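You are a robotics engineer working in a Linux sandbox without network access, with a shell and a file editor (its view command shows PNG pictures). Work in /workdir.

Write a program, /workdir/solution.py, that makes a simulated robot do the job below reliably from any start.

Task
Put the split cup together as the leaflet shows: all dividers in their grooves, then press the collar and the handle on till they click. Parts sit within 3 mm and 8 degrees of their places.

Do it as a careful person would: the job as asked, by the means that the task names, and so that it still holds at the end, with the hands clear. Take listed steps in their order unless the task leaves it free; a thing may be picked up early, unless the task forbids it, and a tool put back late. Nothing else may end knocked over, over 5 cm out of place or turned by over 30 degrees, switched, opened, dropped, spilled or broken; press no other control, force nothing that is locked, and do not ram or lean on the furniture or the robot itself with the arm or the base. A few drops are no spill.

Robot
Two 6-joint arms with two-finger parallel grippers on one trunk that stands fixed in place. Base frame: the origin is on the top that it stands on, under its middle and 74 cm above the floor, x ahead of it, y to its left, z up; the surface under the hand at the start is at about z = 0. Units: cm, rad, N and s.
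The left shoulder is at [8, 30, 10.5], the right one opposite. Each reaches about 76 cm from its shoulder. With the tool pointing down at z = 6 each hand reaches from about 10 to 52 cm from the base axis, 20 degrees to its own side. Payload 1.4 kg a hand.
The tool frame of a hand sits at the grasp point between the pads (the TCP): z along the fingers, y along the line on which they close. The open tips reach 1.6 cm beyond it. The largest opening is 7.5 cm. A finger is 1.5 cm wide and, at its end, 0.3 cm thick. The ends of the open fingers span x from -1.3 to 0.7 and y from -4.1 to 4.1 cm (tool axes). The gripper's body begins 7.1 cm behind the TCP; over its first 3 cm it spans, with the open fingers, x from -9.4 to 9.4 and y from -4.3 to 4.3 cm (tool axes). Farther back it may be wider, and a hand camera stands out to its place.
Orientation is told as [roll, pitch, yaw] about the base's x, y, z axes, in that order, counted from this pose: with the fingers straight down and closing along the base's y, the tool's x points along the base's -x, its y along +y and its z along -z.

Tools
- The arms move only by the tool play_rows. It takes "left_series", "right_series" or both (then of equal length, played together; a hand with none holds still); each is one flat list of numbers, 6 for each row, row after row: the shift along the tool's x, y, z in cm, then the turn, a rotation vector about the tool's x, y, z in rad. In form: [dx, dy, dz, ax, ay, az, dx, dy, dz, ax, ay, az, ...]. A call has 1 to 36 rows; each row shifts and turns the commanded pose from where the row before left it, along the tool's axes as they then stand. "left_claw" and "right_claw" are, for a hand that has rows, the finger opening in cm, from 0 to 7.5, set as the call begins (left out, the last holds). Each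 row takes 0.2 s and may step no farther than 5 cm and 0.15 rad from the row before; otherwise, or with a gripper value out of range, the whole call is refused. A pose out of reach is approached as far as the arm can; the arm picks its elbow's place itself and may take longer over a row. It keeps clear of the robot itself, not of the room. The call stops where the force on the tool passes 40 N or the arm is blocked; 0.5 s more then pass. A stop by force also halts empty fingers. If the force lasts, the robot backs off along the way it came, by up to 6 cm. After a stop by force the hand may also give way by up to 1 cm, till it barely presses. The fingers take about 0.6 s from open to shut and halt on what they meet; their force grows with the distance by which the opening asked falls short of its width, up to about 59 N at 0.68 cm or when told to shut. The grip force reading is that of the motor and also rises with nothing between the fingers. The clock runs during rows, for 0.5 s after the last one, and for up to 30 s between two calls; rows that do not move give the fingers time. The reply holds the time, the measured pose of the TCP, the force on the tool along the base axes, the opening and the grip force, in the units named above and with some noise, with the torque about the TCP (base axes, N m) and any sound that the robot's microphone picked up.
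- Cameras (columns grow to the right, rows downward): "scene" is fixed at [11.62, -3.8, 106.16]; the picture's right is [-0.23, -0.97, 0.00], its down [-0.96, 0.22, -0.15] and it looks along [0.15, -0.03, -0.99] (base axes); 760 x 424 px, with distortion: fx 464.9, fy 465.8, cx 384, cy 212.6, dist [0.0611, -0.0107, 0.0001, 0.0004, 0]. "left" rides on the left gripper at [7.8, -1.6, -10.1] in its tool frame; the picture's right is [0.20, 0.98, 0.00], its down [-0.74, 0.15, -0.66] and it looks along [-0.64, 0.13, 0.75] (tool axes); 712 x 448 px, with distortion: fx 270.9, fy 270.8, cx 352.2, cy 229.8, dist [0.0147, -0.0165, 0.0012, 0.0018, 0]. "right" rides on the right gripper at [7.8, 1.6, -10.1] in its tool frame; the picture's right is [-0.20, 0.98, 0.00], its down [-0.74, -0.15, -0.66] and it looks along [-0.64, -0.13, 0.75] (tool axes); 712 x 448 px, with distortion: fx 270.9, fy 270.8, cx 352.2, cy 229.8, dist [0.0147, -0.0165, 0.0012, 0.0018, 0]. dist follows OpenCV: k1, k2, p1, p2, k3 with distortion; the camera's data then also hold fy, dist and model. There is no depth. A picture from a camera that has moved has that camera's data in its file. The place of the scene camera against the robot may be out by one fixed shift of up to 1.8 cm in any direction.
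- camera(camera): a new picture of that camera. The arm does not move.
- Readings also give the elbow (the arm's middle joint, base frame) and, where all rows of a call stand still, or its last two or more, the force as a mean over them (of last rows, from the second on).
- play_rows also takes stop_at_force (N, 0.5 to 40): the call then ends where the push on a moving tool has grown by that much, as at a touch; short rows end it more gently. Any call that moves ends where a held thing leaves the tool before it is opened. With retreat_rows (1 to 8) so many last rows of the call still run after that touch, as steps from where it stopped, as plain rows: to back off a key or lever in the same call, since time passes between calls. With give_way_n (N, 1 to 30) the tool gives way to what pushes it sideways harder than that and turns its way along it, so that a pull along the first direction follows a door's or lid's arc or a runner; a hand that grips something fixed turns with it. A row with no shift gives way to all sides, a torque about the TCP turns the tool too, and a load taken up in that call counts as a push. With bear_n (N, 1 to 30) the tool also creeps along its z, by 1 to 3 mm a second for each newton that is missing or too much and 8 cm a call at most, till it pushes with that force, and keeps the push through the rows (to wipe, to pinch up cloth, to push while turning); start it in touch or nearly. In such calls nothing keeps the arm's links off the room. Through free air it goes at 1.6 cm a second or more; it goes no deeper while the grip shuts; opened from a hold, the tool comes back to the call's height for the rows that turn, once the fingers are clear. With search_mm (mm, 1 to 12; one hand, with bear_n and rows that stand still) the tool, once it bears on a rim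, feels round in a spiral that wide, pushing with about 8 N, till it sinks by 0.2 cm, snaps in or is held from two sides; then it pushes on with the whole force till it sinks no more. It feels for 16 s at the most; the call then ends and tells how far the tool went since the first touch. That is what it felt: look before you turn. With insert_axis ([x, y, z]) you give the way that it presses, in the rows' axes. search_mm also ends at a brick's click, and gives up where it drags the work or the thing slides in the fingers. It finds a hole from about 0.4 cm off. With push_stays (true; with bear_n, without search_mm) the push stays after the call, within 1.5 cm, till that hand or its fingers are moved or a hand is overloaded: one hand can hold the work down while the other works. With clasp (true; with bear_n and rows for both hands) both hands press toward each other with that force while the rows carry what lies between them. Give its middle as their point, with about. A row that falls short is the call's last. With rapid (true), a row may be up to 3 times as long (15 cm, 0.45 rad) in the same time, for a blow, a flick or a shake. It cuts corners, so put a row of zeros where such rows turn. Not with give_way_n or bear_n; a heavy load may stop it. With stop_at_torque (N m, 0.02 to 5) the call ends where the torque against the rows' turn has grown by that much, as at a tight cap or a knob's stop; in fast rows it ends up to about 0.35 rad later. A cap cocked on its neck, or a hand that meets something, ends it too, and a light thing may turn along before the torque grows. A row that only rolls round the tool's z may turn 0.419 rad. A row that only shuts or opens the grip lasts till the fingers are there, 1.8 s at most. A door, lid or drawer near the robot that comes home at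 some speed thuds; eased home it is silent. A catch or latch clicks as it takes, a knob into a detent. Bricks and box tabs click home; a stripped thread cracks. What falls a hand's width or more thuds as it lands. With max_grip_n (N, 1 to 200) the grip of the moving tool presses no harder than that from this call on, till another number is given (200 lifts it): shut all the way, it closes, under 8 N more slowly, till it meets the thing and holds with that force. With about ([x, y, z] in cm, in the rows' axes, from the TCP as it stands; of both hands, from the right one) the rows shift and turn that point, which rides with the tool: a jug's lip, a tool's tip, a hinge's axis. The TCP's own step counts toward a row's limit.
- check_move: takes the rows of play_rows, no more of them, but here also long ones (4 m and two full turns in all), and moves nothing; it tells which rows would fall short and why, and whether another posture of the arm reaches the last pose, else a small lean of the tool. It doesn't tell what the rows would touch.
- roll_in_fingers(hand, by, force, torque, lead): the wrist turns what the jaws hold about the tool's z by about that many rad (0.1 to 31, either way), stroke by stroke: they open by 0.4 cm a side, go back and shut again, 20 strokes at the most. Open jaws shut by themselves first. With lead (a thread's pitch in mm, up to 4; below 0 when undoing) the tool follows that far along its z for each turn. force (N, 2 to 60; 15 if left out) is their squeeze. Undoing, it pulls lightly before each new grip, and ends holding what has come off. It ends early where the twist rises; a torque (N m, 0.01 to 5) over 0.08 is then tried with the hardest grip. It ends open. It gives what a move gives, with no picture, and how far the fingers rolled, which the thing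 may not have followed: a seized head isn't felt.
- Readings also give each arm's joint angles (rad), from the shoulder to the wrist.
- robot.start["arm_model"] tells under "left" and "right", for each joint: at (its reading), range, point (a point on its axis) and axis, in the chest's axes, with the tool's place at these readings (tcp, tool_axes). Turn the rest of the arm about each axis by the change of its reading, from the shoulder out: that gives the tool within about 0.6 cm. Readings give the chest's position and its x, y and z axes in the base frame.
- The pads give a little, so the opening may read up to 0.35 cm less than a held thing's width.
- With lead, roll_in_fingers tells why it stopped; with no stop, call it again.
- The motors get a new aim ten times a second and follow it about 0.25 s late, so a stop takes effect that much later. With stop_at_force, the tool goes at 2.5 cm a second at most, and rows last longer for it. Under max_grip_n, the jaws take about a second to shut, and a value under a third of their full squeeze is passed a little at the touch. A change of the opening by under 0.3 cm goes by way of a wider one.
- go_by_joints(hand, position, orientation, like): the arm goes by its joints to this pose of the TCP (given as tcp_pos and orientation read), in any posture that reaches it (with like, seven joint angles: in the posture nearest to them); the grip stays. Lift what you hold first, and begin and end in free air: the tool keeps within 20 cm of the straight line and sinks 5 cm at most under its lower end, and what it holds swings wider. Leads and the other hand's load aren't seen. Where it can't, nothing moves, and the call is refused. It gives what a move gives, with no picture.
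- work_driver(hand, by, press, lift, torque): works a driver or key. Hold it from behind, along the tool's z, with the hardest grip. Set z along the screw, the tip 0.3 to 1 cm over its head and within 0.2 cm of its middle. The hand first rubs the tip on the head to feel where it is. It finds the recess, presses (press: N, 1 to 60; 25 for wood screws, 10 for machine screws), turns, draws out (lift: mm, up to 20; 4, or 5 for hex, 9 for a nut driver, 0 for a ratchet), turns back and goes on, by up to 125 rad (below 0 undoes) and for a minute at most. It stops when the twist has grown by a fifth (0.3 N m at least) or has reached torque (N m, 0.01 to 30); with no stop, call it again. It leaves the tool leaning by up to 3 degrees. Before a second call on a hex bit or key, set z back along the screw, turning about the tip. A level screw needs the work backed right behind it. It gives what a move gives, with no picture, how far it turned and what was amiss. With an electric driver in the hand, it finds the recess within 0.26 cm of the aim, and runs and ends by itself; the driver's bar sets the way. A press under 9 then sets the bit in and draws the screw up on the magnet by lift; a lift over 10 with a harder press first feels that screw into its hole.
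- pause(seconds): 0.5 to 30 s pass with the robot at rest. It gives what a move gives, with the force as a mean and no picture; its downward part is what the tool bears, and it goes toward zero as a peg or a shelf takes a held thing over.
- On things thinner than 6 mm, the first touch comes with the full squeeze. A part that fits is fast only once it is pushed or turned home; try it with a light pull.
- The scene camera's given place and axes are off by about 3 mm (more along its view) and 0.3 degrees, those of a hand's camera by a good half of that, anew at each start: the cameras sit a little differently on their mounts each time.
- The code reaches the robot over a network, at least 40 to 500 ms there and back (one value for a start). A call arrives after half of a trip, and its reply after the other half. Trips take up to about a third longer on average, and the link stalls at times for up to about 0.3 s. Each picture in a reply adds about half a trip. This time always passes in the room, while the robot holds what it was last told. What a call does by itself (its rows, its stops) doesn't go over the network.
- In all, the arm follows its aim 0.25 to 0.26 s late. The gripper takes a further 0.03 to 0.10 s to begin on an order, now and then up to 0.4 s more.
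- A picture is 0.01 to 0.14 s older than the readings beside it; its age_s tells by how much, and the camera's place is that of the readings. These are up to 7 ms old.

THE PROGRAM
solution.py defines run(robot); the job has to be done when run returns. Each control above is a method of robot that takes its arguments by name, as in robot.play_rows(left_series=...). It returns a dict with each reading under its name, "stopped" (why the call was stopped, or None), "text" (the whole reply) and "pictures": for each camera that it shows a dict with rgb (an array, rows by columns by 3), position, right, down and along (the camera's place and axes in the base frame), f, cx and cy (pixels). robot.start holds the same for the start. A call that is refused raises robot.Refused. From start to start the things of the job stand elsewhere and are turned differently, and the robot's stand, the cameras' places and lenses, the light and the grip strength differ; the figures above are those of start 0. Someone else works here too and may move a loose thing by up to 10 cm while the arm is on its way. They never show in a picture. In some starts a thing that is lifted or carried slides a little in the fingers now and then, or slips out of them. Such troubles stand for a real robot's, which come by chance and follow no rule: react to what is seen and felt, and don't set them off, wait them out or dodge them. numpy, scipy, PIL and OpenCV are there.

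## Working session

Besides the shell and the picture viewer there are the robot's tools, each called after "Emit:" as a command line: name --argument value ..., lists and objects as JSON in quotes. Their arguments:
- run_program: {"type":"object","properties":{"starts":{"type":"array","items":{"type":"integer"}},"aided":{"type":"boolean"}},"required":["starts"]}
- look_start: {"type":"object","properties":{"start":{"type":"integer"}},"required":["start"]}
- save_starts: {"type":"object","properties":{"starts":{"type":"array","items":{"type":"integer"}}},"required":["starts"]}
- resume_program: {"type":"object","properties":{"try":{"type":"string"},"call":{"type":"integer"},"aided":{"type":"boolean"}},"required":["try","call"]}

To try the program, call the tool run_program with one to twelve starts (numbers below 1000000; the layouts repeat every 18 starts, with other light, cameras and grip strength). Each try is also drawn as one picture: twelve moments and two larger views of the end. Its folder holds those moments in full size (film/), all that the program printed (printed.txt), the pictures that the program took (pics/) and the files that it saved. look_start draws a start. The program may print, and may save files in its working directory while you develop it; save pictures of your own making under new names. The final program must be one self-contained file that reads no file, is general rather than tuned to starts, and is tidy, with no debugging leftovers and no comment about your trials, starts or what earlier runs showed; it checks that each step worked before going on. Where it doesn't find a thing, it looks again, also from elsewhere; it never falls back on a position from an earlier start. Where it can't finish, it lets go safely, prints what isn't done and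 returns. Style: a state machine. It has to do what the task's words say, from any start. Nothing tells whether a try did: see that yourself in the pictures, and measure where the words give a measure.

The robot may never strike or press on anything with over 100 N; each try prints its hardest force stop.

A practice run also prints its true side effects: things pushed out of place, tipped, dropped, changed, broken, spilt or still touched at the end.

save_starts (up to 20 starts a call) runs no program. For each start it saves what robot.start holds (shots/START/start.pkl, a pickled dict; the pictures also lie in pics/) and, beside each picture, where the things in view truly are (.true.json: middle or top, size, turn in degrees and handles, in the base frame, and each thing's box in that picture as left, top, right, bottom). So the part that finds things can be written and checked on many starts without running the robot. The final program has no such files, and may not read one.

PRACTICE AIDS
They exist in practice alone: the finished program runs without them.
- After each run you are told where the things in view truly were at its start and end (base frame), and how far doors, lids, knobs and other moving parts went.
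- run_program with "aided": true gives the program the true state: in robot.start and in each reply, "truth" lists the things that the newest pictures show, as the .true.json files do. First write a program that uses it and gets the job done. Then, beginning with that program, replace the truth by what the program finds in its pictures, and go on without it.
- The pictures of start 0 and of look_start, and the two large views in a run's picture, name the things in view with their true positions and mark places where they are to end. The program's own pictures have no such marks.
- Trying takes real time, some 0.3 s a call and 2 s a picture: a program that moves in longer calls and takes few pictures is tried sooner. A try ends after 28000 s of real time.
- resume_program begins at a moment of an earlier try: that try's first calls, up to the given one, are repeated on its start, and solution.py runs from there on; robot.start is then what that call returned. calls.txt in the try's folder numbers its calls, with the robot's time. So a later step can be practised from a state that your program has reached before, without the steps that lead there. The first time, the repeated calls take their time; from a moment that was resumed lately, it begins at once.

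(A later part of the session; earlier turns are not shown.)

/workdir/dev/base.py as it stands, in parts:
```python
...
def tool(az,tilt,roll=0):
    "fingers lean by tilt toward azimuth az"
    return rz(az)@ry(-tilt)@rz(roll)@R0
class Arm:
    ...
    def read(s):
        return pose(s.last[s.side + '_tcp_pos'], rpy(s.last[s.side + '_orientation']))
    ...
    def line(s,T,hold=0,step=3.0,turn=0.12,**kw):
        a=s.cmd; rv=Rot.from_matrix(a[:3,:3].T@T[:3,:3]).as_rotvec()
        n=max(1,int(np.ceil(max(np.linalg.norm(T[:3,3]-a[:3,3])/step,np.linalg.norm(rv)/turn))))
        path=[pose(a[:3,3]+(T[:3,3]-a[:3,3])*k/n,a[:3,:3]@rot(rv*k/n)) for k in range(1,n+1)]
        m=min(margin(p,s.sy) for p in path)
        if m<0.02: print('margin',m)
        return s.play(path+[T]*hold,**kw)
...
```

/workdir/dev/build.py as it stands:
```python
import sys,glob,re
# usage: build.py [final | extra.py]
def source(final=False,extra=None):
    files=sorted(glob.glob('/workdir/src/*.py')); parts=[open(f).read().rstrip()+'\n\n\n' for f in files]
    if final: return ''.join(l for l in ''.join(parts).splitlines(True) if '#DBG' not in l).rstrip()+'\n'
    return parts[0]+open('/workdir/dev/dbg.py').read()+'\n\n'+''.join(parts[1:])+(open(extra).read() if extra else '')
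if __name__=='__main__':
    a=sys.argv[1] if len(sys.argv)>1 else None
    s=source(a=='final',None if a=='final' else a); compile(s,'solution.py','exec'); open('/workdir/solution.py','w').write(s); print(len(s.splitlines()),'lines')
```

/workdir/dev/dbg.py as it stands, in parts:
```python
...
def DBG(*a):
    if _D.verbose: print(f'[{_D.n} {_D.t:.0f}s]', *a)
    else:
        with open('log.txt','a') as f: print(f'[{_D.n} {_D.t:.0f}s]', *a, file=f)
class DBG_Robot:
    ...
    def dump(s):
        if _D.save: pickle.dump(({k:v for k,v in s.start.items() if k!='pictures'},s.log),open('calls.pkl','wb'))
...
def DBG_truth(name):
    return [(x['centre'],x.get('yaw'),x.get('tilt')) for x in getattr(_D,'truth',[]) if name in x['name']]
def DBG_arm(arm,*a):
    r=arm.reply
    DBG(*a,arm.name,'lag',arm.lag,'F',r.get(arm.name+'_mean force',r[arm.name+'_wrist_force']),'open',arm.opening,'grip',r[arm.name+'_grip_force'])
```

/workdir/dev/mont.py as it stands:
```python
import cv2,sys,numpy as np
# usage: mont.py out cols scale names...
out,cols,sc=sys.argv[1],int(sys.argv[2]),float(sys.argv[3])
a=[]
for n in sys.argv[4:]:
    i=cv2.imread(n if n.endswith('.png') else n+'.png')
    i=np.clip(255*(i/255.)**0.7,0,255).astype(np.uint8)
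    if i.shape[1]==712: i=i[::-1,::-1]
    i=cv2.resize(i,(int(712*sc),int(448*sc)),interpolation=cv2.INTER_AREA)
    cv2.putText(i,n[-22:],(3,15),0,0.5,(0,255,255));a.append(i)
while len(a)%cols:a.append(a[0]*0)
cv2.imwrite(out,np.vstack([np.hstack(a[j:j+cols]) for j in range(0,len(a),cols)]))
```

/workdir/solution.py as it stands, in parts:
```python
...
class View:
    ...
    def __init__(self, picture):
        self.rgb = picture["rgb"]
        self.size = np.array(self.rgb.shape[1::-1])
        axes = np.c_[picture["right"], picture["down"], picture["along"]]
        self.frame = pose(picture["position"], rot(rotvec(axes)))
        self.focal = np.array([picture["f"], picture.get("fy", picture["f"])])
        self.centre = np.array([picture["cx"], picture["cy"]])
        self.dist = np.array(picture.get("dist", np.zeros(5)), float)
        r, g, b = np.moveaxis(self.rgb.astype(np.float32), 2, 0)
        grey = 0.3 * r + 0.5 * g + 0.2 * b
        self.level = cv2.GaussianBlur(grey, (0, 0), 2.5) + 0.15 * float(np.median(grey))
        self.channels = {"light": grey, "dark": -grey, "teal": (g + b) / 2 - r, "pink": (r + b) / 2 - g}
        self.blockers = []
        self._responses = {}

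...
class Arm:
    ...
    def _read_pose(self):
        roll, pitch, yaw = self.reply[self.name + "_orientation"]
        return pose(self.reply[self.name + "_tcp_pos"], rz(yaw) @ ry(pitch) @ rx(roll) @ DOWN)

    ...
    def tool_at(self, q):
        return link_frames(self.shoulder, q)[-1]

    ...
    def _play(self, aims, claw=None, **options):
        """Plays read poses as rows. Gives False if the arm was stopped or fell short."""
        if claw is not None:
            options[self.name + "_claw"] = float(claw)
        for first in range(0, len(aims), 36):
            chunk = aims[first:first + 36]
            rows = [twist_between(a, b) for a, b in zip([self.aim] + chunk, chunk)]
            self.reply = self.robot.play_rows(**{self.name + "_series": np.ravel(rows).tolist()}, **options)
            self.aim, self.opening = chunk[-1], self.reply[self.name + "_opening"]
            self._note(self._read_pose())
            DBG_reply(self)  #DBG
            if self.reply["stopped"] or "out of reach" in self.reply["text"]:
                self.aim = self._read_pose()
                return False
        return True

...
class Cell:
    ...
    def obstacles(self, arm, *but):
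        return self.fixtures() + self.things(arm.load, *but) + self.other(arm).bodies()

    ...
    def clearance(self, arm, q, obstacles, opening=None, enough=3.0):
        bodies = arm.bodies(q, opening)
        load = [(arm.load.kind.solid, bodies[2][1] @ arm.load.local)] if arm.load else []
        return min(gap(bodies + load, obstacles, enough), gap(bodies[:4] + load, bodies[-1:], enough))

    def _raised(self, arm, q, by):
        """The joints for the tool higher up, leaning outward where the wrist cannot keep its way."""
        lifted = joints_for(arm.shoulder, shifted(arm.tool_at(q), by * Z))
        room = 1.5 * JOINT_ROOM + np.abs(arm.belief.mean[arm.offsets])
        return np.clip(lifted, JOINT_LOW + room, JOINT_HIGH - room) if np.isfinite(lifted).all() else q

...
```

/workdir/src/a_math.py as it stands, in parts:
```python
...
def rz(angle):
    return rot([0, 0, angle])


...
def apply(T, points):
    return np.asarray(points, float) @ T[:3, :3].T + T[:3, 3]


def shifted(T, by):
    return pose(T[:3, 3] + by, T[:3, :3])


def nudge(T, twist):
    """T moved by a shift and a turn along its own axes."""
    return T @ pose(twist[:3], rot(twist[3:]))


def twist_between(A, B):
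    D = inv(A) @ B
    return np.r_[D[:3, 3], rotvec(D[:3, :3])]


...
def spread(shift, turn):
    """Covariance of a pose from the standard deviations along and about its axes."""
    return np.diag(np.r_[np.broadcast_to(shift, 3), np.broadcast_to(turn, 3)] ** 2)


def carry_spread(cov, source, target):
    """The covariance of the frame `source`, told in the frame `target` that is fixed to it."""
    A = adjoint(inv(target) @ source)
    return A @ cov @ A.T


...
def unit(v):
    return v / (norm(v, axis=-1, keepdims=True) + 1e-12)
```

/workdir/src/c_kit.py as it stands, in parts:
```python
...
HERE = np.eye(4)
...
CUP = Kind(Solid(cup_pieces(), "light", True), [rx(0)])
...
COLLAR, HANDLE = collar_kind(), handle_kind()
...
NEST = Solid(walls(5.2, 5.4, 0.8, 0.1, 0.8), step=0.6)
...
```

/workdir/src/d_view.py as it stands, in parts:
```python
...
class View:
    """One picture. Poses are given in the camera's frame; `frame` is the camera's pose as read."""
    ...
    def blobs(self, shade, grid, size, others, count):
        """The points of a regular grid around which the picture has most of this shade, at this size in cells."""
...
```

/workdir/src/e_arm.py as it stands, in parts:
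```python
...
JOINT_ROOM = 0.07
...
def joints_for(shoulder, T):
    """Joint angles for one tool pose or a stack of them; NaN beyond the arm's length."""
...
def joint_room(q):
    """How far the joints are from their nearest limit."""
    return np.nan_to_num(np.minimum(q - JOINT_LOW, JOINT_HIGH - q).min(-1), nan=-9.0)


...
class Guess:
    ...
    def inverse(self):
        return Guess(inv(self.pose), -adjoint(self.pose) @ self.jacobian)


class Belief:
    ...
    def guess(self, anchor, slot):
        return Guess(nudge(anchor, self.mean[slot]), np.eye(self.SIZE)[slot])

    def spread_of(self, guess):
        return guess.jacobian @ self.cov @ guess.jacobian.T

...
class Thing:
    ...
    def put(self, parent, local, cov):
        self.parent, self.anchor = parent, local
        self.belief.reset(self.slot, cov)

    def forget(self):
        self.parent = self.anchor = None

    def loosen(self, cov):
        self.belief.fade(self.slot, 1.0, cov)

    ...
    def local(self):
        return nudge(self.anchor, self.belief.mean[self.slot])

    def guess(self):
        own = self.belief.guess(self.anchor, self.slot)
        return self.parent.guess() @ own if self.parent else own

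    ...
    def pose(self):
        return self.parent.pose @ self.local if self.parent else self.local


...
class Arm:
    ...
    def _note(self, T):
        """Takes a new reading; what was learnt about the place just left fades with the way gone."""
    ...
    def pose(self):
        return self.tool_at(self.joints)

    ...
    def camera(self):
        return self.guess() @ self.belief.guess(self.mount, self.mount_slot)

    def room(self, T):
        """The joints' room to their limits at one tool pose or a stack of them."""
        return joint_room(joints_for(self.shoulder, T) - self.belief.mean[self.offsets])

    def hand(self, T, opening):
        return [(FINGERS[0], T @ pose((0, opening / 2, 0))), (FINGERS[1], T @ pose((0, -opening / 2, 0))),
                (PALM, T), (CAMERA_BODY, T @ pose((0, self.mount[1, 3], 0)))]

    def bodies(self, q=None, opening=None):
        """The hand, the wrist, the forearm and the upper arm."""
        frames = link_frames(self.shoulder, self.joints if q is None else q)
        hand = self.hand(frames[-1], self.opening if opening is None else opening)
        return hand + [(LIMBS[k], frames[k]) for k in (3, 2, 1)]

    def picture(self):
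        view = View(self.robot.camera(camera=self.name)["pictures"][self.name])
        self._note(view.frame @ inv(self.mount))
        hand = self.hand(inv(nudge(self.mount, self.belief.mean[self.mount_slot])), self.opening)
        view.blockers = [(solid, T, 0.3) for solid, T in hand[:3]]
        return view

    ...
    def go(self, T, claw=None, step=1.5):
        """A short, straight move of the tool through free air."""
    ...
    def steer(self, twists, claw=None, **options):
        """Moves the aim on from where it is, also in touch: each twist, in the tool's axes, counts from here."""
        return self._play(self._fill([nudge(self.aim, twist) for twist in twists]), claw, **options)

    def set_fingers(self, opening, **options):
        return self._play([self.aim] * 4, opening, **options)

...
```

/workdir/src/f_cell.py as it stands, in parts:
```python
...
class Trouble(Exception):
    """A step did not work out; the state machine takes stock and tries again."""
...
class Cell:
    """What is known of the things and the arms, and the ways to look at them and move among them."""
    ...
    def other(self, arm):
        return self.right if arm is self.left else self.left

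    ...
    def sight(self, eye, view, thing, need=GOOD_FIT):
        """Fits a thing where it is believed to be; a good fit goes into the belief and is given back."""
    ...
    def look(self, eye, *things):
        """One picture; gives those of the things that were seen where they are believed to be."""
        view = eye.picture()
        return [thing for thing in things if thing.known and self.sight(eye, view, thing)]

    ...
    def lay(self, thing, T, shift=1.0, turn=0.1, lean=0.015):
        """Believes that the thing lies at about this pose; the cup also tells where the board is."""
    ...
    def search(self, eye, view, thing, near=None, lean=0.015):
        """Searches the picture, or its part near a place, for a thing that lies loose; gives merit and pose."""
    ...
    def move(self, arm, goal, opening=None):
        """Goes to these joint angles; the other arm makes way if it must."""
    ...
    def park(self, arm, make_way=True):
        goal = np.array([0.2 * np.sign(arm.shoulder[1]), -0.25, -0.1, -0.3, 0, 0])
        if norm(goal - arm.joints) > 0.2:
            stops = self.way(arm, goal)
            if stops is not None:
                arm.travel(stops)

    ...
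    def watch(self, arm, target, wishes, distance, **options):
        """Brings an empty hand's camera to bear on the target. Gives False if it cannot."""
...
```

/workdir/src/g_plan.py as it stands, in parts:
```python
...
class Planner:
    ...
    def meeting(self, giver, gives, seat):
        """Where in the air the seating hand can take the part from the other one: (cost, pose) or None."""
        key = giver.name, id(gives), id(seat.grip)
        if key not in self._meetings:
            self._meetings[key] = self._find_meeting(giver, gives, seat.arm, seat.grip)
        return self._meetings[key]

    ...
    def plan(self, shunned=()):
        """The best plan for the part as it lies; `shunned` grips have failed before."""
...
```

```bash
cd /workdir/src; cat > h_job.py <<'E'
# ---------------------------------------------------------------- the job

class Job:
    """The state machine. Each state does one step, checks it, and gives the next state."""

    def __init__(self, robot):
        self.robot, self.cell = robot, Cell(robot)
        self.done, self.shunned = [], []
        self.part = self.plan = self.arm = None
        self.setbacks = 0

    def run(self):
        state = self.survey
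        while state:
            DBG("STATE", state.__name__, self.part and self.part.name)  #DBG
            try:
                state = state()
            except (Trouble, self.robot.Refused) as trouble:
                DBG("TROUBLE", trouble)  #DBG
                self.setbacks += 1
                state = self.recover if self.setbacks < 3 else None

    def recover(self):
        return None

    # -- finding the cup and the parts

    def _overviews(self):
        """Takes one picture after another of the place where the work can be."""
        cell = self.cell
        for arm, target, wish in ((cell.right, (32, -6, 3), (0.0, 0.6, -0.8)), (cell.right, (33, -26, 2), (0.5, 0.0, -0.85)),
                                  (cell.left, (34, 8, 3), (0.0, -0.6, -0.8)), (cell.right, (42, -12, 2), (0.5, 0.4, -0.8)),
                                  (cell.left, (33, 24, 2), (0.5, 0.0, -0.85)), (cell.right, (24, -38, 2), (0.1, -0.5, -0.85))):
            cell.park(cell.other(arm))
            if cell.watch(arm, target, [wish], 27):
                yield arm, arm.picture()

    def survey(self):
        cell = self.cell
        for arm in cell.arms:
            cell.park(arm)
        for arm, view in self._overviews():
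            merit, T = cell.search(arm, view, cell.cup)
            if merit > 0.55:
                cell.lay(cell.cup, T, 3.0, 0.15)
                for part in cell.parts:
                    if part.holder is not None:
                        part.put(cell.board, part.holder, spread([0.15, 0.05, 0.03], [0.02, 0.005, 0.015]))
                if cell.sight(arm, view, cell.cup) and self._calibrate(arm) and self._calibrate(cell.other(arm)):
                    return self.choose
                for thing in (cell.board, cell.cup, *cell.parts):
                    thing.forget()
        raise Trouble("the cup is not to be seen")

    def _calibrate(self, arm):
        """Looks at the cup from several sides, which tells the errors of the arm's readings."""
        cell, toward = self.cell, -np.sign(arm.shoulder[1])
        cell.park(cell.other(arm))
        seen = 0
        for wish, distance in (((0.1, 0.6 * toward, -0.8), 27), ((0.65, 0.3 * toward, -0.7), 22), ((-0.2, 0.6 * toward, -0.75), 22)):
            if cell.watch(arm, apply(cell.cup.pose, (0, 0, 5)), [wish], distance, subject=[cell.cup], margin=4.0):
                seen += cell.cup in cell.look(arm, cell.cup, *cell.parts)
        return seen >= 2

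    def choose(self):
        left = [part for part in self.cell.parts if part not in self.done]
        if not left:
            return None
        self.part, self.shunned, self.setbacks = left[0], [], 0
        return self.make_plan if self.part.known else self.find

    def _look_closely(self, place, lean=0.015):
        """Searches for the part around this place from near by; True if it is there."""
        cell, part = self.cell, self.part
        part.forget()
        for arm in sorted(cell.arms, key=lambda arm: norm(place - arm.shoulder)):
            outward = unit((place - arm.shoulder) * [1, 1, 0])
            cell.park(cell.other(arm))
            if cell.watch(arm, place, [rz(a) @ (0.55 * outward - 0.8 * Z) for a in (0, 0.8, -0.8)], 19):
                view = arm.picture()
                cell.sight(arm, view, cell.cup)
                merit, T = cell.search(arm, view, part, place, lean)
                if merit > 0.55:
                    cell.lay(part, T, lean=lean)
                    return bool(cell.sight(arm, view, part))
                return False
        return False

    def find(self):
        cell, part = self.cell, self.part
        rejected = []

        def pictures():
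            for arm in cell.arms:
                cell.park(arm)
            yield cell.scene, cell.scene.picture()
            yield from self._overviews()

        for eye, view in pictures():
            cell.sight(eye, view, cell.cup)
            merit, T = cell.search(eye, view, part)
            if merit > 0.4:
                place = apply(T, part.kind.solid.middle)
                if all(norm(place - other) > 3 for other in rejected):
                    if self._look_closely(place):
                        return self.make_plan
                    rejected.append(place)
        raise Trouble(f"the {part.name} is not to be seen")

    def make_plan(self):
        self.plan = Planner(self.cell, self.part).plan(self.shunned)
        DBG_plan(self.plan)  #DBG
        if self.plan is None:
            raise Trouble(f"no grip reaches the {self.part.name}")
        return self.pick

    # -- gripping and letting go

    def _settle(self, arm, goal, within=0.1, tries=4):
        """Brings the tool to the pose that `goal()` gives, as nearly as its joints allow."""
        for _ in range(tries):
            if not arm.go(goal()):
                raise Trouble(f"the {arm.name} hand was stopped")
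            miss = twist_between(arm.pose, goal())
            if norm(miss[:3]) < within and norm(miss[3:]) < 0.02:
                break

    def _grasp(self, arm, grip):
        """Shuts the fingers, which draw the part between them into line."""
        part = self.part
        off = twist_between(arm.pose, part.pose @ grip.tool) * [1, 0, 1, 0, 1, 0]
        arm.set_fingers(0)
        DBG_arm(arm, "grasped", off)  #DBG
        if not grip.width - 0.6 < arm.opening < grip.width + 0.4:
            arm.set_fingers(grip.opening)
            raise Trouble(f"the fingers did not shut on the {part.name} as they should")
        cov = carry_spread(spread([0.15, 0.08, 0.15], [0.02, 0.04, 0.02]), grip.tool, HERE)
        part.put(arm, nudge(HERE, off) @ inv(grip.tool), cov)
        arm.load, arm.grip, self.arm = part, grip, arm

    def _see_load(self, *eyes):
        """Measures how the held part sits in the fingers, where it may have slid; False if it is not seen."""
        cell, part, arm = self.cell, self.part, self.arm
        views = [(eye, eye.picture()) for eye in eyes]
        for eye, view in views:
            cell.sight(eye, view, cell.cup)
        for slide, turn in ((0.03, 0.006), (0.4, 0.12), (0.7, 0.35)):
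            part.loosen(carry_spread(spread([slide, 0.01, slide], [0.004, turn, 0.004]), arm.grip.tool, HERE))
            if all([cell.sight(eye, view, part) for eye, view in views]):
                return True
        return False

    def _let_go(self, arm, parent, cov):
        part, T = arm.load, arm.load.pose
        arm.set_fingers(min(7.5, arm.grip.width + 0.6))
        part.put(parent, inv(parent.pose) @ T, cov)
        arm.load = None

    def pick(self):
        cell, part, arm, grip = self.cell, self.part, self.plan.pick.arm, self.plan.pick.grip

        def above(height):
            return shifted(part.pose @ grip.tool, height * Z)

        cell.park(cell.other(arm))
        top = max(h for h in (2.5, 3.5, 4.5) if h < 3 or arm.room(above(h)) > JOINT_ROOM)
        cell.move(arm, joints_for(arm.shoulder, above(top)), grip.opening)
        for height in (2.3, 0.0):
            if part not in cell.look(arm, cell.cup, part):
                part.forget()
                raise Trouble(f"the {part.name} is no longer where it was")
            self._settle(arm, lambda: above(height), 0.15)
        self._grasp(arm, grip)
        arm.go(shifted(arm.pose, 2.5 * Z), step=0.8)
        DBG_arm(arm, "lifted")  #DBG
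        if not self._see_load(arm):
            raise Trouble(f"the {part.name} did not come along")
        if self.plan.spot is not None:
            return self.set_down
        return self.bring if self.plan.meeting is None else self.hand_over

    def set_down(self):
        return None

    def hand_over(self):
        return None

    # -- putting a part in

    def _target(self, height):
        """The part's pose at this height over its seat."""
        part = self.part
        seats = [part.seat] if part.kind.twin is None else [part.seat, part.seat @ part.kind.twin]
        seats = [self.cell.cup.pose @ pose(height * Z) @ seat for seat in seats]
        return min(seats, key=lambda T: norm(twist_between(T, self.plan.seat.place)[3:]))

    def _tool_for(self, height):
        return self._target(height) @ inv(self.part.local)

    def _miss(self, height=0.0):
        """How the part is off that pose; the shift is that of its leading point."""
        lead = pose(self.part.kind.solid.low[2] * Z * (self.part.kind is not HANDLE) - 2.3 * Z * (self.part.kind is HANDLE))
        return twist_between(self._target(height) @ lead, self.part.pose @ lead)

    def bring(self):
        cell, part, arm = self.cell, self.part, self.arm
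        helper, entry = cell.other(arm), part.kind.entry
        goal = joints_for(arm.shoulder, self._tool_for(entry + HOVER))
        if not joint_room(goal) > 0:
            raise Trouble(f"the {part.name} cannot be put in as it is held")
        cell.move(arm, goal)
        avoid = arm.bodies(joints_for(arm.shoulder, self._tool_for(0)))[:5] + [(part.kind.solid, part.pose)]
        toward = -np.sign(helper.shoulder[1])
        target = apply(self._target(entry), (0, 0, -1.5 * (part.kind is HANDLE)))
        cell.watch(helper, target, [(0.55, 0.5 * toward, -0.65)], 20, subject=[cell.cup, *cell.parts], avoid=avoid[:5])
        DBG("helper", helper.pose[:3, 3], unit(target - helper.camera().pose[:3, 3]), norm(target - helper.camera().pose[:3, 3]))  #DBG
        return self.align

    def _line_up(self, height, looks):
        """Steers the part to this height over its seat until the cameras find it within its tolerance."""
        arm, tolerance = self.arm, np.array(self.part.kind.tolerance)
        for _ in range(looks):
            for _ in range(4):
                if not arm.go(self._tool_for(height)):
                    raise Trouble(f"the {arm.name} hand was stopped")
                DBG("  go", self._miss(height)[:3], np.degrees(self._miss(height)[3:]))  #DBG
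                if np.all(np.abs(self._miss(height)) < tolerance):
                    break
            if not self._see_load(arm, self.cell.other(arm)):
                raise Trouble(f"the {self.part.name} is not in the hand")
            DBG_miss(self, "lined", height)  #DBG
            if np.all(np.abs(self._miss(height)) < 1.3 * tolerance):
                break

    def align(self):
        entry = self.part.kind.entry
        if not self._see_load(self.arm, self.cell.other(self.arm)):
            raise Trouble(f"the {self.part.name} is not in the hand")
        DBG_miss(self, "arrived", entry + HOVER)  #DBG
        self._line_up(entry + 0.9, 1)
        self._line_up(entry + 0.3, 4)
        return self.engage

    def _down(self, *depths):
        """Twists that take the tool straight down by these depths."""
        return [np.r_[-depth * self.arm.pose[2, :3], 0, 0, 0] for depth in depths]

    def engage(self):
        arm, entry = self.arm, self.part.kind.entry
        for _ in range(3):
            arm.steer(self._down(0.25, 0.5, 0.5, 0.5))
            DBG_arm(arm, "pushed", self._miss(entry)[:3])  #DBG
            self._see_load(arm, self.cell.other(arm))
            DBG_miss(self, "engaged", entry)  #DBG
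            if self._miss(entry)[2] < -0.5:
                return self.lower
        arm.steer(self._down(-1.0, -1.8, -1.8))
        self.setbacks += 1
        return self.align if self.setbacks < 4 else None

    def lower(self):
        arm = self.arm
        for height in (4.0, 2.0, 0.4):
            arm.go(self._tool_for(height), step=0.7)
            DBG_arm(arm, "lowered", self._miss()[:3])  #DBG
        arm.steer(self._down(0.4, 0.8, 0.8))
        DBG_arm(arm, "home", self._miss()[:3])  #DBG
        self._see_load(arm, self.cell.other(arm))
        DBG_miss(self, "home", 0)  #DBG
        self._let_go(arm, self.cell.cup, spread(0.2, 0.03))
        arm.go(shifted(arm.pose, 4.0 * Z))
        return self.check

    def check(self):
        cell, part = self.cell, self.part
        for arm in cell.arms:
            cell.look(arm, cell.cup, part)
        DBG_miss(self, "checked", 0)  #DBG
        DBG(DBG_truth(part.name.split()[-1]))  #DBG
        self.done.append(part)
        return self.choose if len(self.done) < 4 else None


def run(robot):
    robot = DBG_Robot(robot)  #DBG
    try:  #DBG
        Job(robot).run()  #DBG
    finally:  #DBG
        robot.dump()  #DBG
    return  #DBG
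    Job(robot).run()
E
cat >> ../dev/dbg.py <<'E'
def DBG_plan(p):
    if p is None: return DBG('no plan')
    def g(h):
        T=h.place@h.grip.tool; return f"{h.arm.name} w{h.grip.width} at{h.grip.tool[:3,3].round(1)} z{T[:3,2].round(1)} x{T[:3,0].round(1)} room{h.arm.room(T):.2f} c{h.cost:.1f}"
    DBG('PLAN',g(p.pick),'| seat',p.seat and g(p.seat),'| meet',None if p.meeting is None else p.meeting[:3,3].round(),'| spot',None if p.spot is None else p.spot[:3,3].round())
def DBG_miss(job,label,h):
    m=job._miss(h); c=job.cell; g=c.cup.guess().inverse()@job.part.guess(); s=np.sqrt(np.diag(c.belief.spread_of(g)))
    DBG(label,f'h={h:.2f}',m[:3],np.degrees(m[3:]).round(1),'sd',s[:3],np.degrees(s[3:]).round(1),'inhand',(lambda t:np.r_[t[:3],np.degrees(t[3:])].round(2))(twist_between(HERE,job.part.local@job.arm.grip.tool)) if job.arm.load else '')
E
cd ../dev; python3 build.py
```

```text
1608 lines
```

Emit:
run_program --starts '[0]' --aided true

```text
start 0: the program ran to its end; ended at 140 s after 73 calls; force stops 0; side effects: sc tall2 is still touched; picture: runs/005_start0/film.png
truly, at the start (base frame, cm): tall divider middle [26.5, 6.0, 7.2], turned -90.0 degrees; tall divider middle [33.5, 18.0, 7.2], turned -90.0 degrees; short divider middle [26.5, 18.0, 6.3], turned -90.0 degrees; short divider middle [33.5, 6.0, 6.3], turned -90.0 degrees; spout collar middle [38.0, -35.1, 2.7], turned -168.0 degrees; cup handle middle [47.3, -14.1, 2.6], turned 137.0 degrees; split cup middle [29.5, -9.1, 5.3], turned -90.0 degrees; divider board middle [35.5, -8.0, 3.4], turned -90.0 degrees; folded teal painting shirt middle [38.0, 56.5, 3.1], turned -89.0 degrees; folded teal painting shirt middle [39.0, 56.9, 1.0], turned -91.0 degrees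; split cup leaflet middle [63.1, -10.8, 13.3], turned -90.0 degrees; red long-sleeved shirt middle [11.2, 57.4, 2.5]
truly, at the end (base frame, cm): tall divider middle [30.3, -8.1, 7.6], turned -90.0 degrees; tall divider middle [33.4, 18.0, 9.3], turned -90.0 degrees; short divider middle [26.5, 18.0, 6.3], turned -90.0 degrees; short divider middle [33.5, 6.0, 6.3], turned -90.0 degrees; spout collar middle [38.0, -35.1, 2.7], turned -168.0 degrees; cup handle middle [47.3, -14.1, 2.6], turned 137.0 degrees; split cup middle [29.5, -9.1, 5.3], turned -90.0 degrees; divider board middle [35.5, -8.0, 3.4], turned -90.0 degrees; folded teal painting shirt middle [38.0, 56.5, 3.1], turned -89.0 degrees; split cup leaflet middle [63.1, -10.8, 13.3], turned -90.0 degrees; folded teal painting shirt middle [39.0, 56.9, 1.0], turned -91.0 degrees
```

```bash
cd /workdir/runs/005_start0; ls; cut -c1-200 log.txt | sed 's/  */ /g'; cat > /workdir/dev/fits.py <<'E'
import cv2,sys,glob,numpy as np
# usage: fits.py rundir first last [cols] [size]
d,a,b=sys.argv[1],int(sys.argv[2]),int(sys.argv[3]); cols=int(sys.argv[4]) if len(sys.argv)>4 else 5; sz=int(sys.argv[5]) if len(sys.argv)>5 else 300
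fs=[f for f in sorted(glob.glob(d+'/fit_*.jpg')) if a<=int(f.split('fit_')[-1][:4])<=b]
ims=[cv2.resize(cv2.imread(f),(sz,sz),interpolation=cv2.INTER_AREA) for f in fs][:20]
while len(ims)%cols: ims.append(ims[0]*0)
cv2.imwrite('/tmp/a.png',np.vstack([np.hstack(ims[j:j+cols]) for j in range(0,len(ims),cols)])); print(len(fs))
E
```

```text
calls.pkl
calls.txt
film
film.png
fits
log.txt
pics
printed.txt
solution.py
[2 0s] STATE survey None
[6 9s] search right:cup 0.53 (array([40.4, 32.7, 5.3]), -3, array([0., 0., 1.]))
[8 18s] search right:cup 0.46 (array([33.29, 33.58, 5.3 ]), 48, array([0., 0., 1.]))
[11 31s] search left:cup 0.78 (array([ 29.01, -10.53, 5.3 ]), -92, array([0., 0., 1.]))
[11 31s] l:cup merit 0.80 n 562 mis 2 [0.02 0.22 1.28] [ 3.5 -1.5 -0. ] 
[13 41s] l:cup merit 0.87 n 722 mis 3 [ 0.64 0.17 -0.1 ] [-0.2 -1. 0.1] 
[13 41s] l:first tall divider merit 0.00 n 0 mis 0 [0. 0. 0.] [ 0. 0. -0.] REJ
[13 41s] l:second tall divider merit 0.00 n 0 mis 0 [0. 0. 0.] [ 0. 0. -0.] REJ
[13 41s] l:first short divider merit 0.00 n 0 mis 0 [ 0. -0. 0.] [ 0. 0. -0.] REJ
[13 41s] l:second short divider merit 0.00 n 0 mis 0 [ 0. -0. 0.] [ 0. 0. -0.] REJ
[15 45s] l:cup merit 0.82 n 727 mis 1 [0.35 0.12 0.06] [ 0.2 -0.5 -0.1] 
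[15 45s] l:first tall divider merit 0.70 n 85 mis 1 [-0.04 -0.04 0.04] [-0.3 0.1 0.2] 
[15 45s] l:second tall divider merit 0.64 n 15 mis 0 [-0.01 -0. 0. ] [-0.1 0. 0. ] 
[15 45s] l:first short divider merit 0.86 n 93 mis 0 [-0.03 0. 0.01] [-0.2 0.1 -0.1] 
[15 45s] l:second short divider merit 0.00 n 0 mis 0 [ 0. -0. 0.] [-0. 0. -0.] REJ
[17 51s] l:cup merit 0.88 n 727 mis 1 [0.07 0.01 0.12] [-0.1 -0.5 0.1] 
[17 51s] l:first tall divider merit 0.62 n 17 mis 1 [ 0.03 -0.01 0.01] [0. 0.1 0. ] 
[17 51s] l:second tall divider merit 0.00 n 0 mis 0 [0. 0. 0.] [-0. -0. 0.] REJ
[17 51s] l:first short divider merit 0.00 n 0 mis 0 [ 0. -0. 0.] [ 0. -0. -0.] REJ
[17 51s] l:second short divider merit 0.00 n 0 mis 0 [-0. -0. -0.] [-0. 0. 0.] REJ
[20 63s] r:cup merit 0.85 n 779 mis 2 [-1.4 1.04 0.23] [-0.8 2.4 -0.9] 
[20 63s] r:first tall divider merit 0.84 n 96 mis 1 [ 0. -0. -0.] [-0.1 0. 0.2] 
[20 63s] r:second tall divider merit 0.64 n 109 mis 0 [-0.01 0. 0.01] [-0.2 0. -0.2] 
[20 63s] r:first short divider merit 0.81 n 84 mis 0 [-0. -0.01 -0. ] [0.1 0. 0. ] 
[20 63s] r:second short divider merit 0.65 n 39 mis 0 [ 0. 0.01 -0. ] [-0.5 -0. 0.1] 
[22 67s] r:cup merit 0.84 n 683 mis 1 [-0.32 0.19 0.06] [-0.1 0.6 -0.3] 
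[22 67s] r:first tall divider merit 0.67 n 117 mis 1 [ 0. -0. -0.02] [ 0.1 -0.1 -0.2] 
[22 67s] r:second tall divider merit 0.86 n 116 mis 1 [ 0.02 -0.01 -0.05] [ 0.1 -0.1 -0.3] 
[22 67s] r:first short divider merit 0.87 n 93 mis 0 [ 0.01 0. -0.02] [-0. -0. -0.1] 
[22 67s] r:second short divider merit 0.86 n 99 mis 1 [-0.07 0.01 0. ] [ 0.4 -0.1 -0.3] 
[24 73s] r:cup merit 0.75 n 800 mis 0 [-0.11 -0.15 -0.03] [-0.1 0.2 0.2] 
[24 73s] r:first tall divider merit 0.84 n 102 mis 0 [-0. 0.02 -0.02] [-0. -0.1 -0. ] 
[24 73s] r:second tall divider merit 0.24 n 13 mis 0 [ 0. -0. -0.] [-0. -0. 0.] REJ
[24 73s] r:first short divider merit 0.85 n 54 mis 0 [-0. -0. -0.] [-0. 0. 0.1] 
[24 73s] r:second short divider merit 0.68 n 24 mis 0 [-0.01 0. 0. ] [-0. 0. 0.] 
[24 73s] STATE choose None
[24 73s] STATE make_plan first tall divider
[24 73s] PLAN left w0.28 at[-0.3 0. 10.7] z[ 0. -0.5 -0.9] x[-0. 0.9 -0.5] room0.68 c0.1 | seat left w0.28 at[-0.3 0. 10.7] z[ 0. -0.5 -0.9] x[-0. 0.9 -0.5] room0.66 c0.1 | meet None | spot 
[24 73s] STATE pick first tall divider
[27 83s] l:cup merit 0.76 n 363 mis 0 [-0.01 -0.25 0. ] [-0.1 0.1 -0.4] 
[27 83s] l:first tall divider merit 0.84 n 76 mis 0 [ 0.01 0.01 -0.01] [0.2 0. 0. ] 
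[29 85s] l:cup merit 0.78 n 310 mis 0 [0.03 0.01 0.01] [-0. -0.1 -0. ] 
[29 85s] l:first tall divider merit 0.85 n 85 mis 0 [-0. -0.01 0. ] [ 0.1 0. -0. ] 
[31 88s] grasped [-0.05 -0. -0.03 0. -0.01 -0. ] left lag [-0.04 -0.02 0.02] F [1.71, -1.25, 0.94] open 0.19 grip 58.8
[32 89s] lifted left lag [0.07 0.19 0.05] F [0.0, 2.8, -1.5] open 0.19 grip 59.3
[33 89s] l:cup merit 0.76 n 357 mis 0 [ 0.03 0. -0. ] [ 0.1 -0. -0. ] 
[33 89s] l:first tall divider merit 0.90 n 96 mis 1 [-0.18 -0.07 0.05] [-0. 1.1 0. ] 
[33 89s] STATE bring first tall divider
[35 98s] helper [ 25.33 -16.41 14.92] [ 0.69 0.58 -0.43] 22.774000553382947
[35 98s] STATE align first tall divider
[37 98s] l:cup merit 0.90 n 359 mis 0 [ 0.12 -0.01 0.07] [-0.1 -0.2 0. ] 
[37 98s] r:cup merit 0.75 n 538 mis 0 [-0.04 -0.01 0.06] [-0.2 0.2 -0. ] 
[37 98s] l:first tall divider merit 0.90 n 97 mis 1 [0.13 0.02 0.01] [ 0.2 -0.6 -0. ] 
[37 98s] r:first tall divider merit 0.80 n 106 mis 1 [ 0.06 0.03 -0.02] [-0.1 -0.3 -0.2] 
[37 98s] arrived h=7.85 [0.1 0.07 0.35] [ 0.4 -1.2 -0.6] sd [0.05 0.03 0.04] [0.2 0.4 0.2] inhand [-0.1 -0.02 -0.04 -0.07 -0.14 0.17]
[38 102s] go [-0.03 0.02 -0.03] [0.26 0.4 0.37]
[40 102s] l:cup merit 0.90 n 369 mis 0 [ 0.03 -0.03 -0.01] [-0. -0. -0.1] 
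[40 102s] r:cup merit 0.74 n 499 mis 0 [-0. 0. 0.02] [0. 0. 0.] 
[40 102s] l:first tall divider merit 0.91 n 98 mis 0 [ 0.02 -0. 0. ] [ 0. -0.1 0. ] 
[40 102s] r:first tall divider merit 0.80 n 112 mis 1 [-0.01 0.01 0.01] [-0. 0. -0.1] 
[40 102s] lined h=7.15 [-0.06 -0.05 -0.05] [-0. 0.3 0.3] sd [0.05 0.03 0.03] [0.2 0.4 0.2] inhand [-0.1 -0.03 -0.03 -0.08 -0.17 0.19]
[41 104s] go [-0.03 0.1 -0.21] [0.11 0.53 0.26]
[42 105s] go [-0.08 0.12 -0.21] [0.05 0.11 0.05]
[43 106s] go [-0. 0.04 0.03] [ 0.15 -0.01 0.06]
[45 106s] l:cup merit 0.90 n 374 mis 0 [0. 0.05 0.06] [ 0. -0.1 0.1] 
[45 106s] r:cup merit 0.73 n 480 mis 0 [-0. -0. 0.] [0. 0. 0.] 
[45 106s] l:first tall divider merit 0.92 n 98 mis 0 [0.01 0. 0. ] [ 0. -0. 0.] 
[45 106s] r:first tall divider merit 0.77 n 115 mis 1 [-0.01 0.01 0. ] [-0. 0. -0.] 
[45 106s] lined h=6.55 [-0.03 -0.07 -0.01] [-0.2 0. -0.2] sd [0.05 0.02 0.03] [0.2 0.3 0.2] inhand [-0.1 -0.03 -0.04 -0.11 -0.21 0.2 ]
[45 106s] STATE engage first tall divider
[46 108s] pushed [0.02 0.04 0.01] left lag [-0.04 -0.07 -0.27] F [1.89, -2.59, 2.38] open 0.19 grip 59.0
[48 108s] l:cup merit 0.90 n 380 mis 0 [ 0. -0. -0.02] [-0.1 0. 0. ] 
[48 108s] r:cup merit 0.73 n 469 mis 0 [ 0. -0. -0.] [0. 0. 0.] 
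[48 108s] l:first tall divider merit 0.92 n 97 mis 0 [0.01 0. 0. ] [ 0. -0. 0.] 
[48 108s] r:first tall divider merit 0.76 n 110 mis 1 [-0.02 0. 0. ] [ 0. 0. -0.] 
[48 108s] engaged h=6.25 [ 0.01 -0.09 0.02] [-0.1 -0.1 -0.2] sd [0.05 0.02 0.03] [0.2 0.3 0.2] inhand [-0.1 -0.03 -0.04 -0.12 -0.2 0.21]
[49 111s] pushed [ 0.03 0.06 -0.46] left lag [-0.03 -0.08 -0.27] F [1.89, -2.78, 2.42] open 0.19 grip 58.6
[51 111s] l:cup merit 0.89 n 407 mis 0 [-0.01 0.01 0.03] [ 0. -0. -0.1] 
[51 111s] r:cup merit 0.73 n 462 mis 0 [0.01 0. 0. ] [ 0. 0. -0.] 
[51 111s] l:first tall divider merit 0.91 n 93 mis 0 [0.01 0. 0. ] [ 0. -0. 0.] 
[51 111s] r:first tall divider merit 0.77 n 105 mis 0 [-0.01 0. 0. ] [ 0. 0. -0.] 
[51 111s] engaged h=6.25 [ 0.02 -0.03 -0.49] [-0.1 -0.2 -0.1] sd [0.05 0.02 0.03] [0.2 0.3 0.2] inhand [-0.1 -0.03 -0.04 -0.14 -0.24 0.22]
[52 113s] pushed [ 0.09 0.02 -1.25] left lag [-0.03 -0. 0. ] F [2.39, -3.09, 2.87] open 0.19 grip 59.3
[54 113s] l:cup merit 0.90 n 446 mis 1 [ 0.05 -0.06 0.01] [-0. -0. -0.1] 
[54 113s] r:cup merit 0.71 n 449 mis 0 [ 0. -0.01 -0. ] [-0. 0. -0.] 
[54 113s] l:first tall divider merit 0.91 n 86 mis 0 [ 0.01 -0. -0. ] [-0. -0. 0.] 
[54 113s] r:first tall divider merit 0.75 n 100 mis 0 [-0. 0.01 -0.01] [ 0. 0. -0.] 
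[54 113s] engaged h=6.25 [ 0.01 -0.04 -1.28] [-0.3 0.2 -0. ] sd [0.05 0.02 0.03] [0.2 0.3 0.2] inhand [-0.1 -0.03 -0.03 -0.13 -0.24 0.21]
[54 113s] STATE lower first tall divider
[55 116s] lowered [0.04 0.02 3.88] left lag [0.02 0.08 0.12] F [-3.6, 5.3, -3.6] open 0.19 grip 58.8
[56 117s] lowered [0.04 0.05 2.02] left lag [-0.04 0.07 -0.02] F [1.6, -1.7, 1.1] open 0.19 grip 59.4
[57 118s] lowered [0.08 0.04 0.47] left lag [-0.03 0.05 -0.07] F [1.2, -1.8, 0.4] open 0.19 grip 59.2
[58 120s] home [0.09 0.06 0.11] left lag [-0.02 0.01 -0.51] F [3.6, -3.9, 4.9] open 0.19 grip 59.4
[60 120s] l:cup merit 0.92 n 516 mis 0 [ 0.02 0.04 -0.01] [ 0. -0.1 -0.1] 
[60 120s] r:cup merit 0.71 n 474 mis 0 [ 0. -0.01 -0.01] [-0. 0. -0.] 
[60 120s] l:first tall divider merit 0.75 n 31 mis 0 [ 0. -0. -0.] [-0. -0. 0.] 
[60 120s] r:first tall divider merit 0.72 n 45 mis 1 [-0.01 -0.01 -0.02] [ 0. 0. -0.] 
[60 120s] home h=0.00 [ 0.03 -0.05 0.1 ] [-0.2 -0.1 -0. ] sd [0.07 0.04 0.03] [0.3 0.4 0.3] inhand [-0.09 -0.03 -0.02 -0.12 -0.24 0.22]
[62 124s] STATE check first tall divider
[63 124s] l:cup merit 0.89 n 508 mis 0 [ 0.02 -0.07 -0.02] [-0.1 -0. -0.1] 
[63 124s] l:first tall divider merit 0.79 n 62 mis 0 [ 0.01 0.02 -0.01] [ 0.2 0.1 -0. ] 
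[64 124s] r:cup merit 0.72 n 473 mis 0 [0. 0. 0.] [-0. 0. -0.] 
[64 124s] r:first tall divider merit 0.73 n 64 mis 0 [ 0.01 0. -0.01] [ 0. -0.2 -0.1] 
[64 124s] checked h=0.00 [ 0.05 -0.03 0.08] [ 0.1 -0.3 -0.1] sd [0.1 0.05 0.04] [0.3 0.6 0.5] inhand 
[64 124s] [([30.3, -8.1, 7.6], -90.0, 0), ([33.5, 18.0, 7.2], -90.0, 0), ([26.5, 18.0, 6.3], -90.0, 0), ([33.5, 6.0, 6.3], -90.0, 0), ([35.5, -8.0, 3.4], -90.0, 0)]
[64 124s] STATE choose first tall divider
[64 124s] STATE make_plan second tall divider
[64 124s] PLAN left w0.28 at[-0.3 0. 10.7] z[ 0. -0.5 -0.9] x[-0. 0.9 -0.5] room0.43 c0.1 | seat left w0.28 at[-0.3 0. 10.7] z[ 0. -0.5 -0.9] x[-0. 0.9 -0.5] room0.68 c0.5 | meet None | spot
[64 124s] STATE pick second tall divider
[67 133s] l:cup merit 0.77 n 234 mis 1 [-0.21 -0.09 -0.37] [-0.4 0.4 0.1] 
[67 133s] l:second tall divider merit 0.85 n 92 mis 1 [-0.05 0.14 0.07] [0.4 0.1 0. ] 
[69 135s] l:cup merit 0.71 n 145 mis 0 [-0.06 0.02 0. ] [-0. 0. 0.1] 
[69 135s] l:second tall divider merit 0.85 n 84 mis 0 [0. 0. 0.01] [-0.1 -0. 0.1] 
[71 138s] grasped [ 0.09 0. 0.04 0. 0. -0. ] left lag [ 0.07 0.04 -0.06] F [1.94, -0.57, 1.14] open 0.22 grip 59.3
[72 140s] lifted left lag [-0.02 0.06 0.42] F [0.0, -0.1, -1.0] open 0.22 grip 58.5
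[73 140s] l:cup merit 0.80 n 280 mis 0 [-0.01 -0.11 -0.03] [-0.1 0. -0. ] 
[73 140s] l:second tall divider merit 0.88 n 96 mis 1 [-0.27 -0.03 0.05] [-0.1 1.5 0. ] 
[73 140s] STATE bring second tall divider
[73 140s] TROUBLE the left arm found no free way
[73 140s] STATE recover second tall divider
```

```bash
cd /workdir/dev; sed -i "s#d+'/fit_\*.jpg'#d+'/fits/*.jpg'#; s#f.split('fit_')\[-1\]\[:4\]#f.split('/')[-1][:4]#" fits.py; cat > replay.py <<'E'
import sys,pickle,os,time; sys.path.insert(0,'/workdir/dev'); from build import source
import cv2
class End(BaseException): pass
class Replay:
    class Refused(Exception): pass
    def __init__(s,d,stop=10**9):
        s.start,s.log=pickle.load(open(d+'/calls.pkl','rb')); s.i=0; s.stop=stop
        s.start=s.dec(s.start)
    def dec(s,r):
        r=dict(r)
        if r.get('pictures'): r['pictures']={c:dict(p,rgb=cv2.imdecode(p['png'],1)) for c,p in r['pictures'].items()}
        return r
    def __getattr__(s,name):
        def call(**k):
            if s.i>=min(len(s.log),s.stop): raise End('end')
            n,a,r=s.log[s.i]
            if n!=name or a.get('camera')!=k.get('camera') or (('left_series' in a)!=('left_series' in k)): raise End(f'diverged at {s.i}: {n} {list(a)} vs {name} {list(k)}')
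            s.i+=1; return s.dec(r)
        return call
def replay(d,stop=10**9,current=False,verbose=False):
    """gives (globals, job) after replaying; with the run's own code unless current"""
    d=os.path.abspath(d); G={'__name__':'builtins'}; exec(compile(source() if current else open(d+'/solution.py').read(),'sol','exec'),G)
    os.makedirs('/tmp/w',exist_ok=True); os.chdir('/tmp/w'); os.system('rm -rf fits log.txt'); G['_D'].save=False; G['_D'].verbose=verbose
    job=G['Job'](G['DBG_Robot'](Replay(d,stop)))
    try: job.run()
    except End as e: print('replay:',e)
    G['_D'].verbose=True
    return G,job
E
cat > /tmp/q.py <<'E'
import sys; sys.path.insert(0,'/workdir/dev')
from replay import *
G,job=replay('/workdir/runs/005_start0'); globals().update({k:v for k,v in G.items() if k[:2]!='__'})
c=job.cell; arm=job.arm
goal=joints_for(arm.shoulder,job._tool_for(job.part.kind.entry+HOVER)); ob=c.obstacles(arm); st=arm.joints
print(st,goal,c.clearance(arm,st,ob),c.clearance(arm,goal,ob))
a,b=c._raised(arm,st,12),c._raised(arm,goal,5)
for u,v in ((st,a),(a,b),(b,goal)):
    print([round(float(c.clearance(arm,u+(v-u)*t,ob)),2) for t in np.linspace(0,1,11)],v,arm.tool_at(v)[:3,3])
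log=Replay('/workdir/runs/005_start0').log
last={}
for n,k,r in log[:45]:
    if n=='play_rows': last=r
    elif n=='camera' and last and k['camera']=='left':
        p=r['pictures']['left']; arm.reply=last; T=arm._read_pose(); print(twist_between(arm.mount,inv(T)@pose(p['position'],np.c_[p['right'],p['down'],p['along']]))*[1,1,1,57,57,57])
E
python3 /tmp/q.py; python3 fits.py ../runs/005_start0 0 11 4 260; cd ../runs; python3 ../dev/mont.py /tmp/b.png 2 0.7 $(ls 005_start0/pics/*.png | sed -n 6,7p)
```

```text
[-0.26 -0.05  0.22 -0.33 -0.51 -1.26] [-0.98  0.39 -0.51 -0.36 -0.29 -0.51] 0.48377131565636144 1.14999999999998
[0.48, 1.88, 3.0, 3.0, 3.0, 3.0, 3.0, 3.0, 3.0, 3.0, 3.0] [-0.26  0.1  -0.44 -0.2  -0.51 -1.26] [40.7  16.35 29.29]
[3.0, 3.0, 3.0, 3.0, 3.0, 3.0, 3.0, 3.0, 3.0, 3.0, 3.0] [-0.98  0.57 -1.02 -0.2  -0.29 -0.51] [ 29.99 -10.72  27.36]
[3.0, 2.48, 1.98, 1.41, 0.87, 0.26, -0.08, 0.26, 0.6, 0.97, 1.15] [-0.98  0.39 -0.51 -0.36 -0.29 -0.51] [27.86 -7.54 20.72]
[ 0.04  0.02 -0.01  0.1  -0.29 -0.25]
[-0.02 -0.    0.04  0.1  -0.25 -0.22]
[ 0.05 -0.01 -0.05  0.14 -0.17 -0.08]
[ 0.03  0.03  0.05 -0.07 -0.38 -0.32]
[ 0.03 -0.02 -0.04  0.09 -0.23 -0.25]
[ 0.02 -0.02 -0.02  0.09 -0.18 -0.28]
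[ 0.04 -0.02 -0.05  0.03 -0.24 -0.29]
[ 0.06 -0.02 -0.06  0.08 -0.25 -0.29]
[ 0.   -0.05 -0.02  0.   -0.15 -0.3 ]
[ 0.07  0.01 -0.05  0.05 -0.24 -0.28]
4
```

View /tmp/b.png

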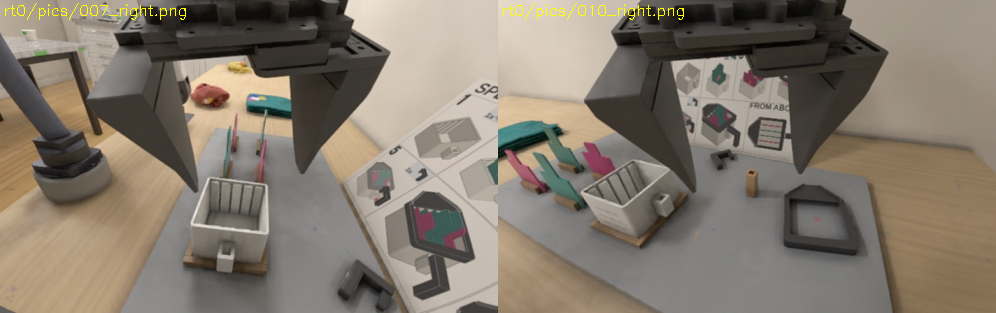

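```bash
cd /workdir/dev; cat > /tmp/q.py <<'E'
import sys; sys.path.insert(0,'/workdir/dev')
from replay import *
G,job=replay('/workdir/runs/005_start0',5); globals().update({k:v for k,v in G.items() if k[:2]!='__'})
log=Replay('/workdir/runs/005_start0'); c=job.cell; arm=c.right
view=View(log.dec(log.log[5][2])['pictures']['right']); arm._note(view.frame@inv(arm.mount)); view.blockers=[(s,T,.3) for s,T in arm.hand(inv(arm.mount),7.5)[:3]]
camera=arm.camera(); back=inv(camera.pose)
xs, ys = np.meshgrid(np.arange(12, 54, 0.5), np.arange(-52, 44, 0.5))
grid = apply(back, np.stack([xs, ys, xs*0+6], axis=-1))
print(camera.pose[:3,3],apply(camera.pose,view.blobs('light',grid,CUP.solid.radius,[],9)))
for x,y in((29.5,-8),(29.5,-10),(29.5,-6)):
  T=pose((x,y,1.8),rz(-pi/2)); print([round(view.slide([(CUP.solid,HERE),(NEST,HERE)],back@T@pose(R=rz(a)),45,scale=3)[0],2) for a in (0,.13,.26,1.57,3.14)])
print([round(view.slide([(CUP.solid,HERE),(NEST,HERE)],back@pose((40,32,1.8),rz(a)),20,scale=2)[0],2) for a in (0,.13,.26,1.57,3.14)])
E
python3 /tmp/q.py
```

```text
replay: end
[ 29.8  -25.53  27.31] [[ 23.   34.5   6. ]
 [ 53.5  -2.5   6. ]
 [ 21.5   9.5   6. ]
 [ 38.   31.    6. ]
 [ 39.5  -7.    6. ]
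 [ 12.  -16.5   6. ]
 [ 21.5  -7.5   6. ]]
[np.float32(0.61), np.float32(0.48), np.float32(0.43), np.float32(0.46), np.float32(0.64)]
[np.float32(0.37), np.float32(0.37), np.float32(0.35), np.float32(0.38), np.float32(0.4)]
[np.float32(0.56), np.float32(0.48), np.float32(0.45), np.float32(0.45), np.float32(0.58)]
[np.float32(0.52), np.float32(0.39), np.float32(0.36), np.float32(0.43), np.float32(0.47)]
```

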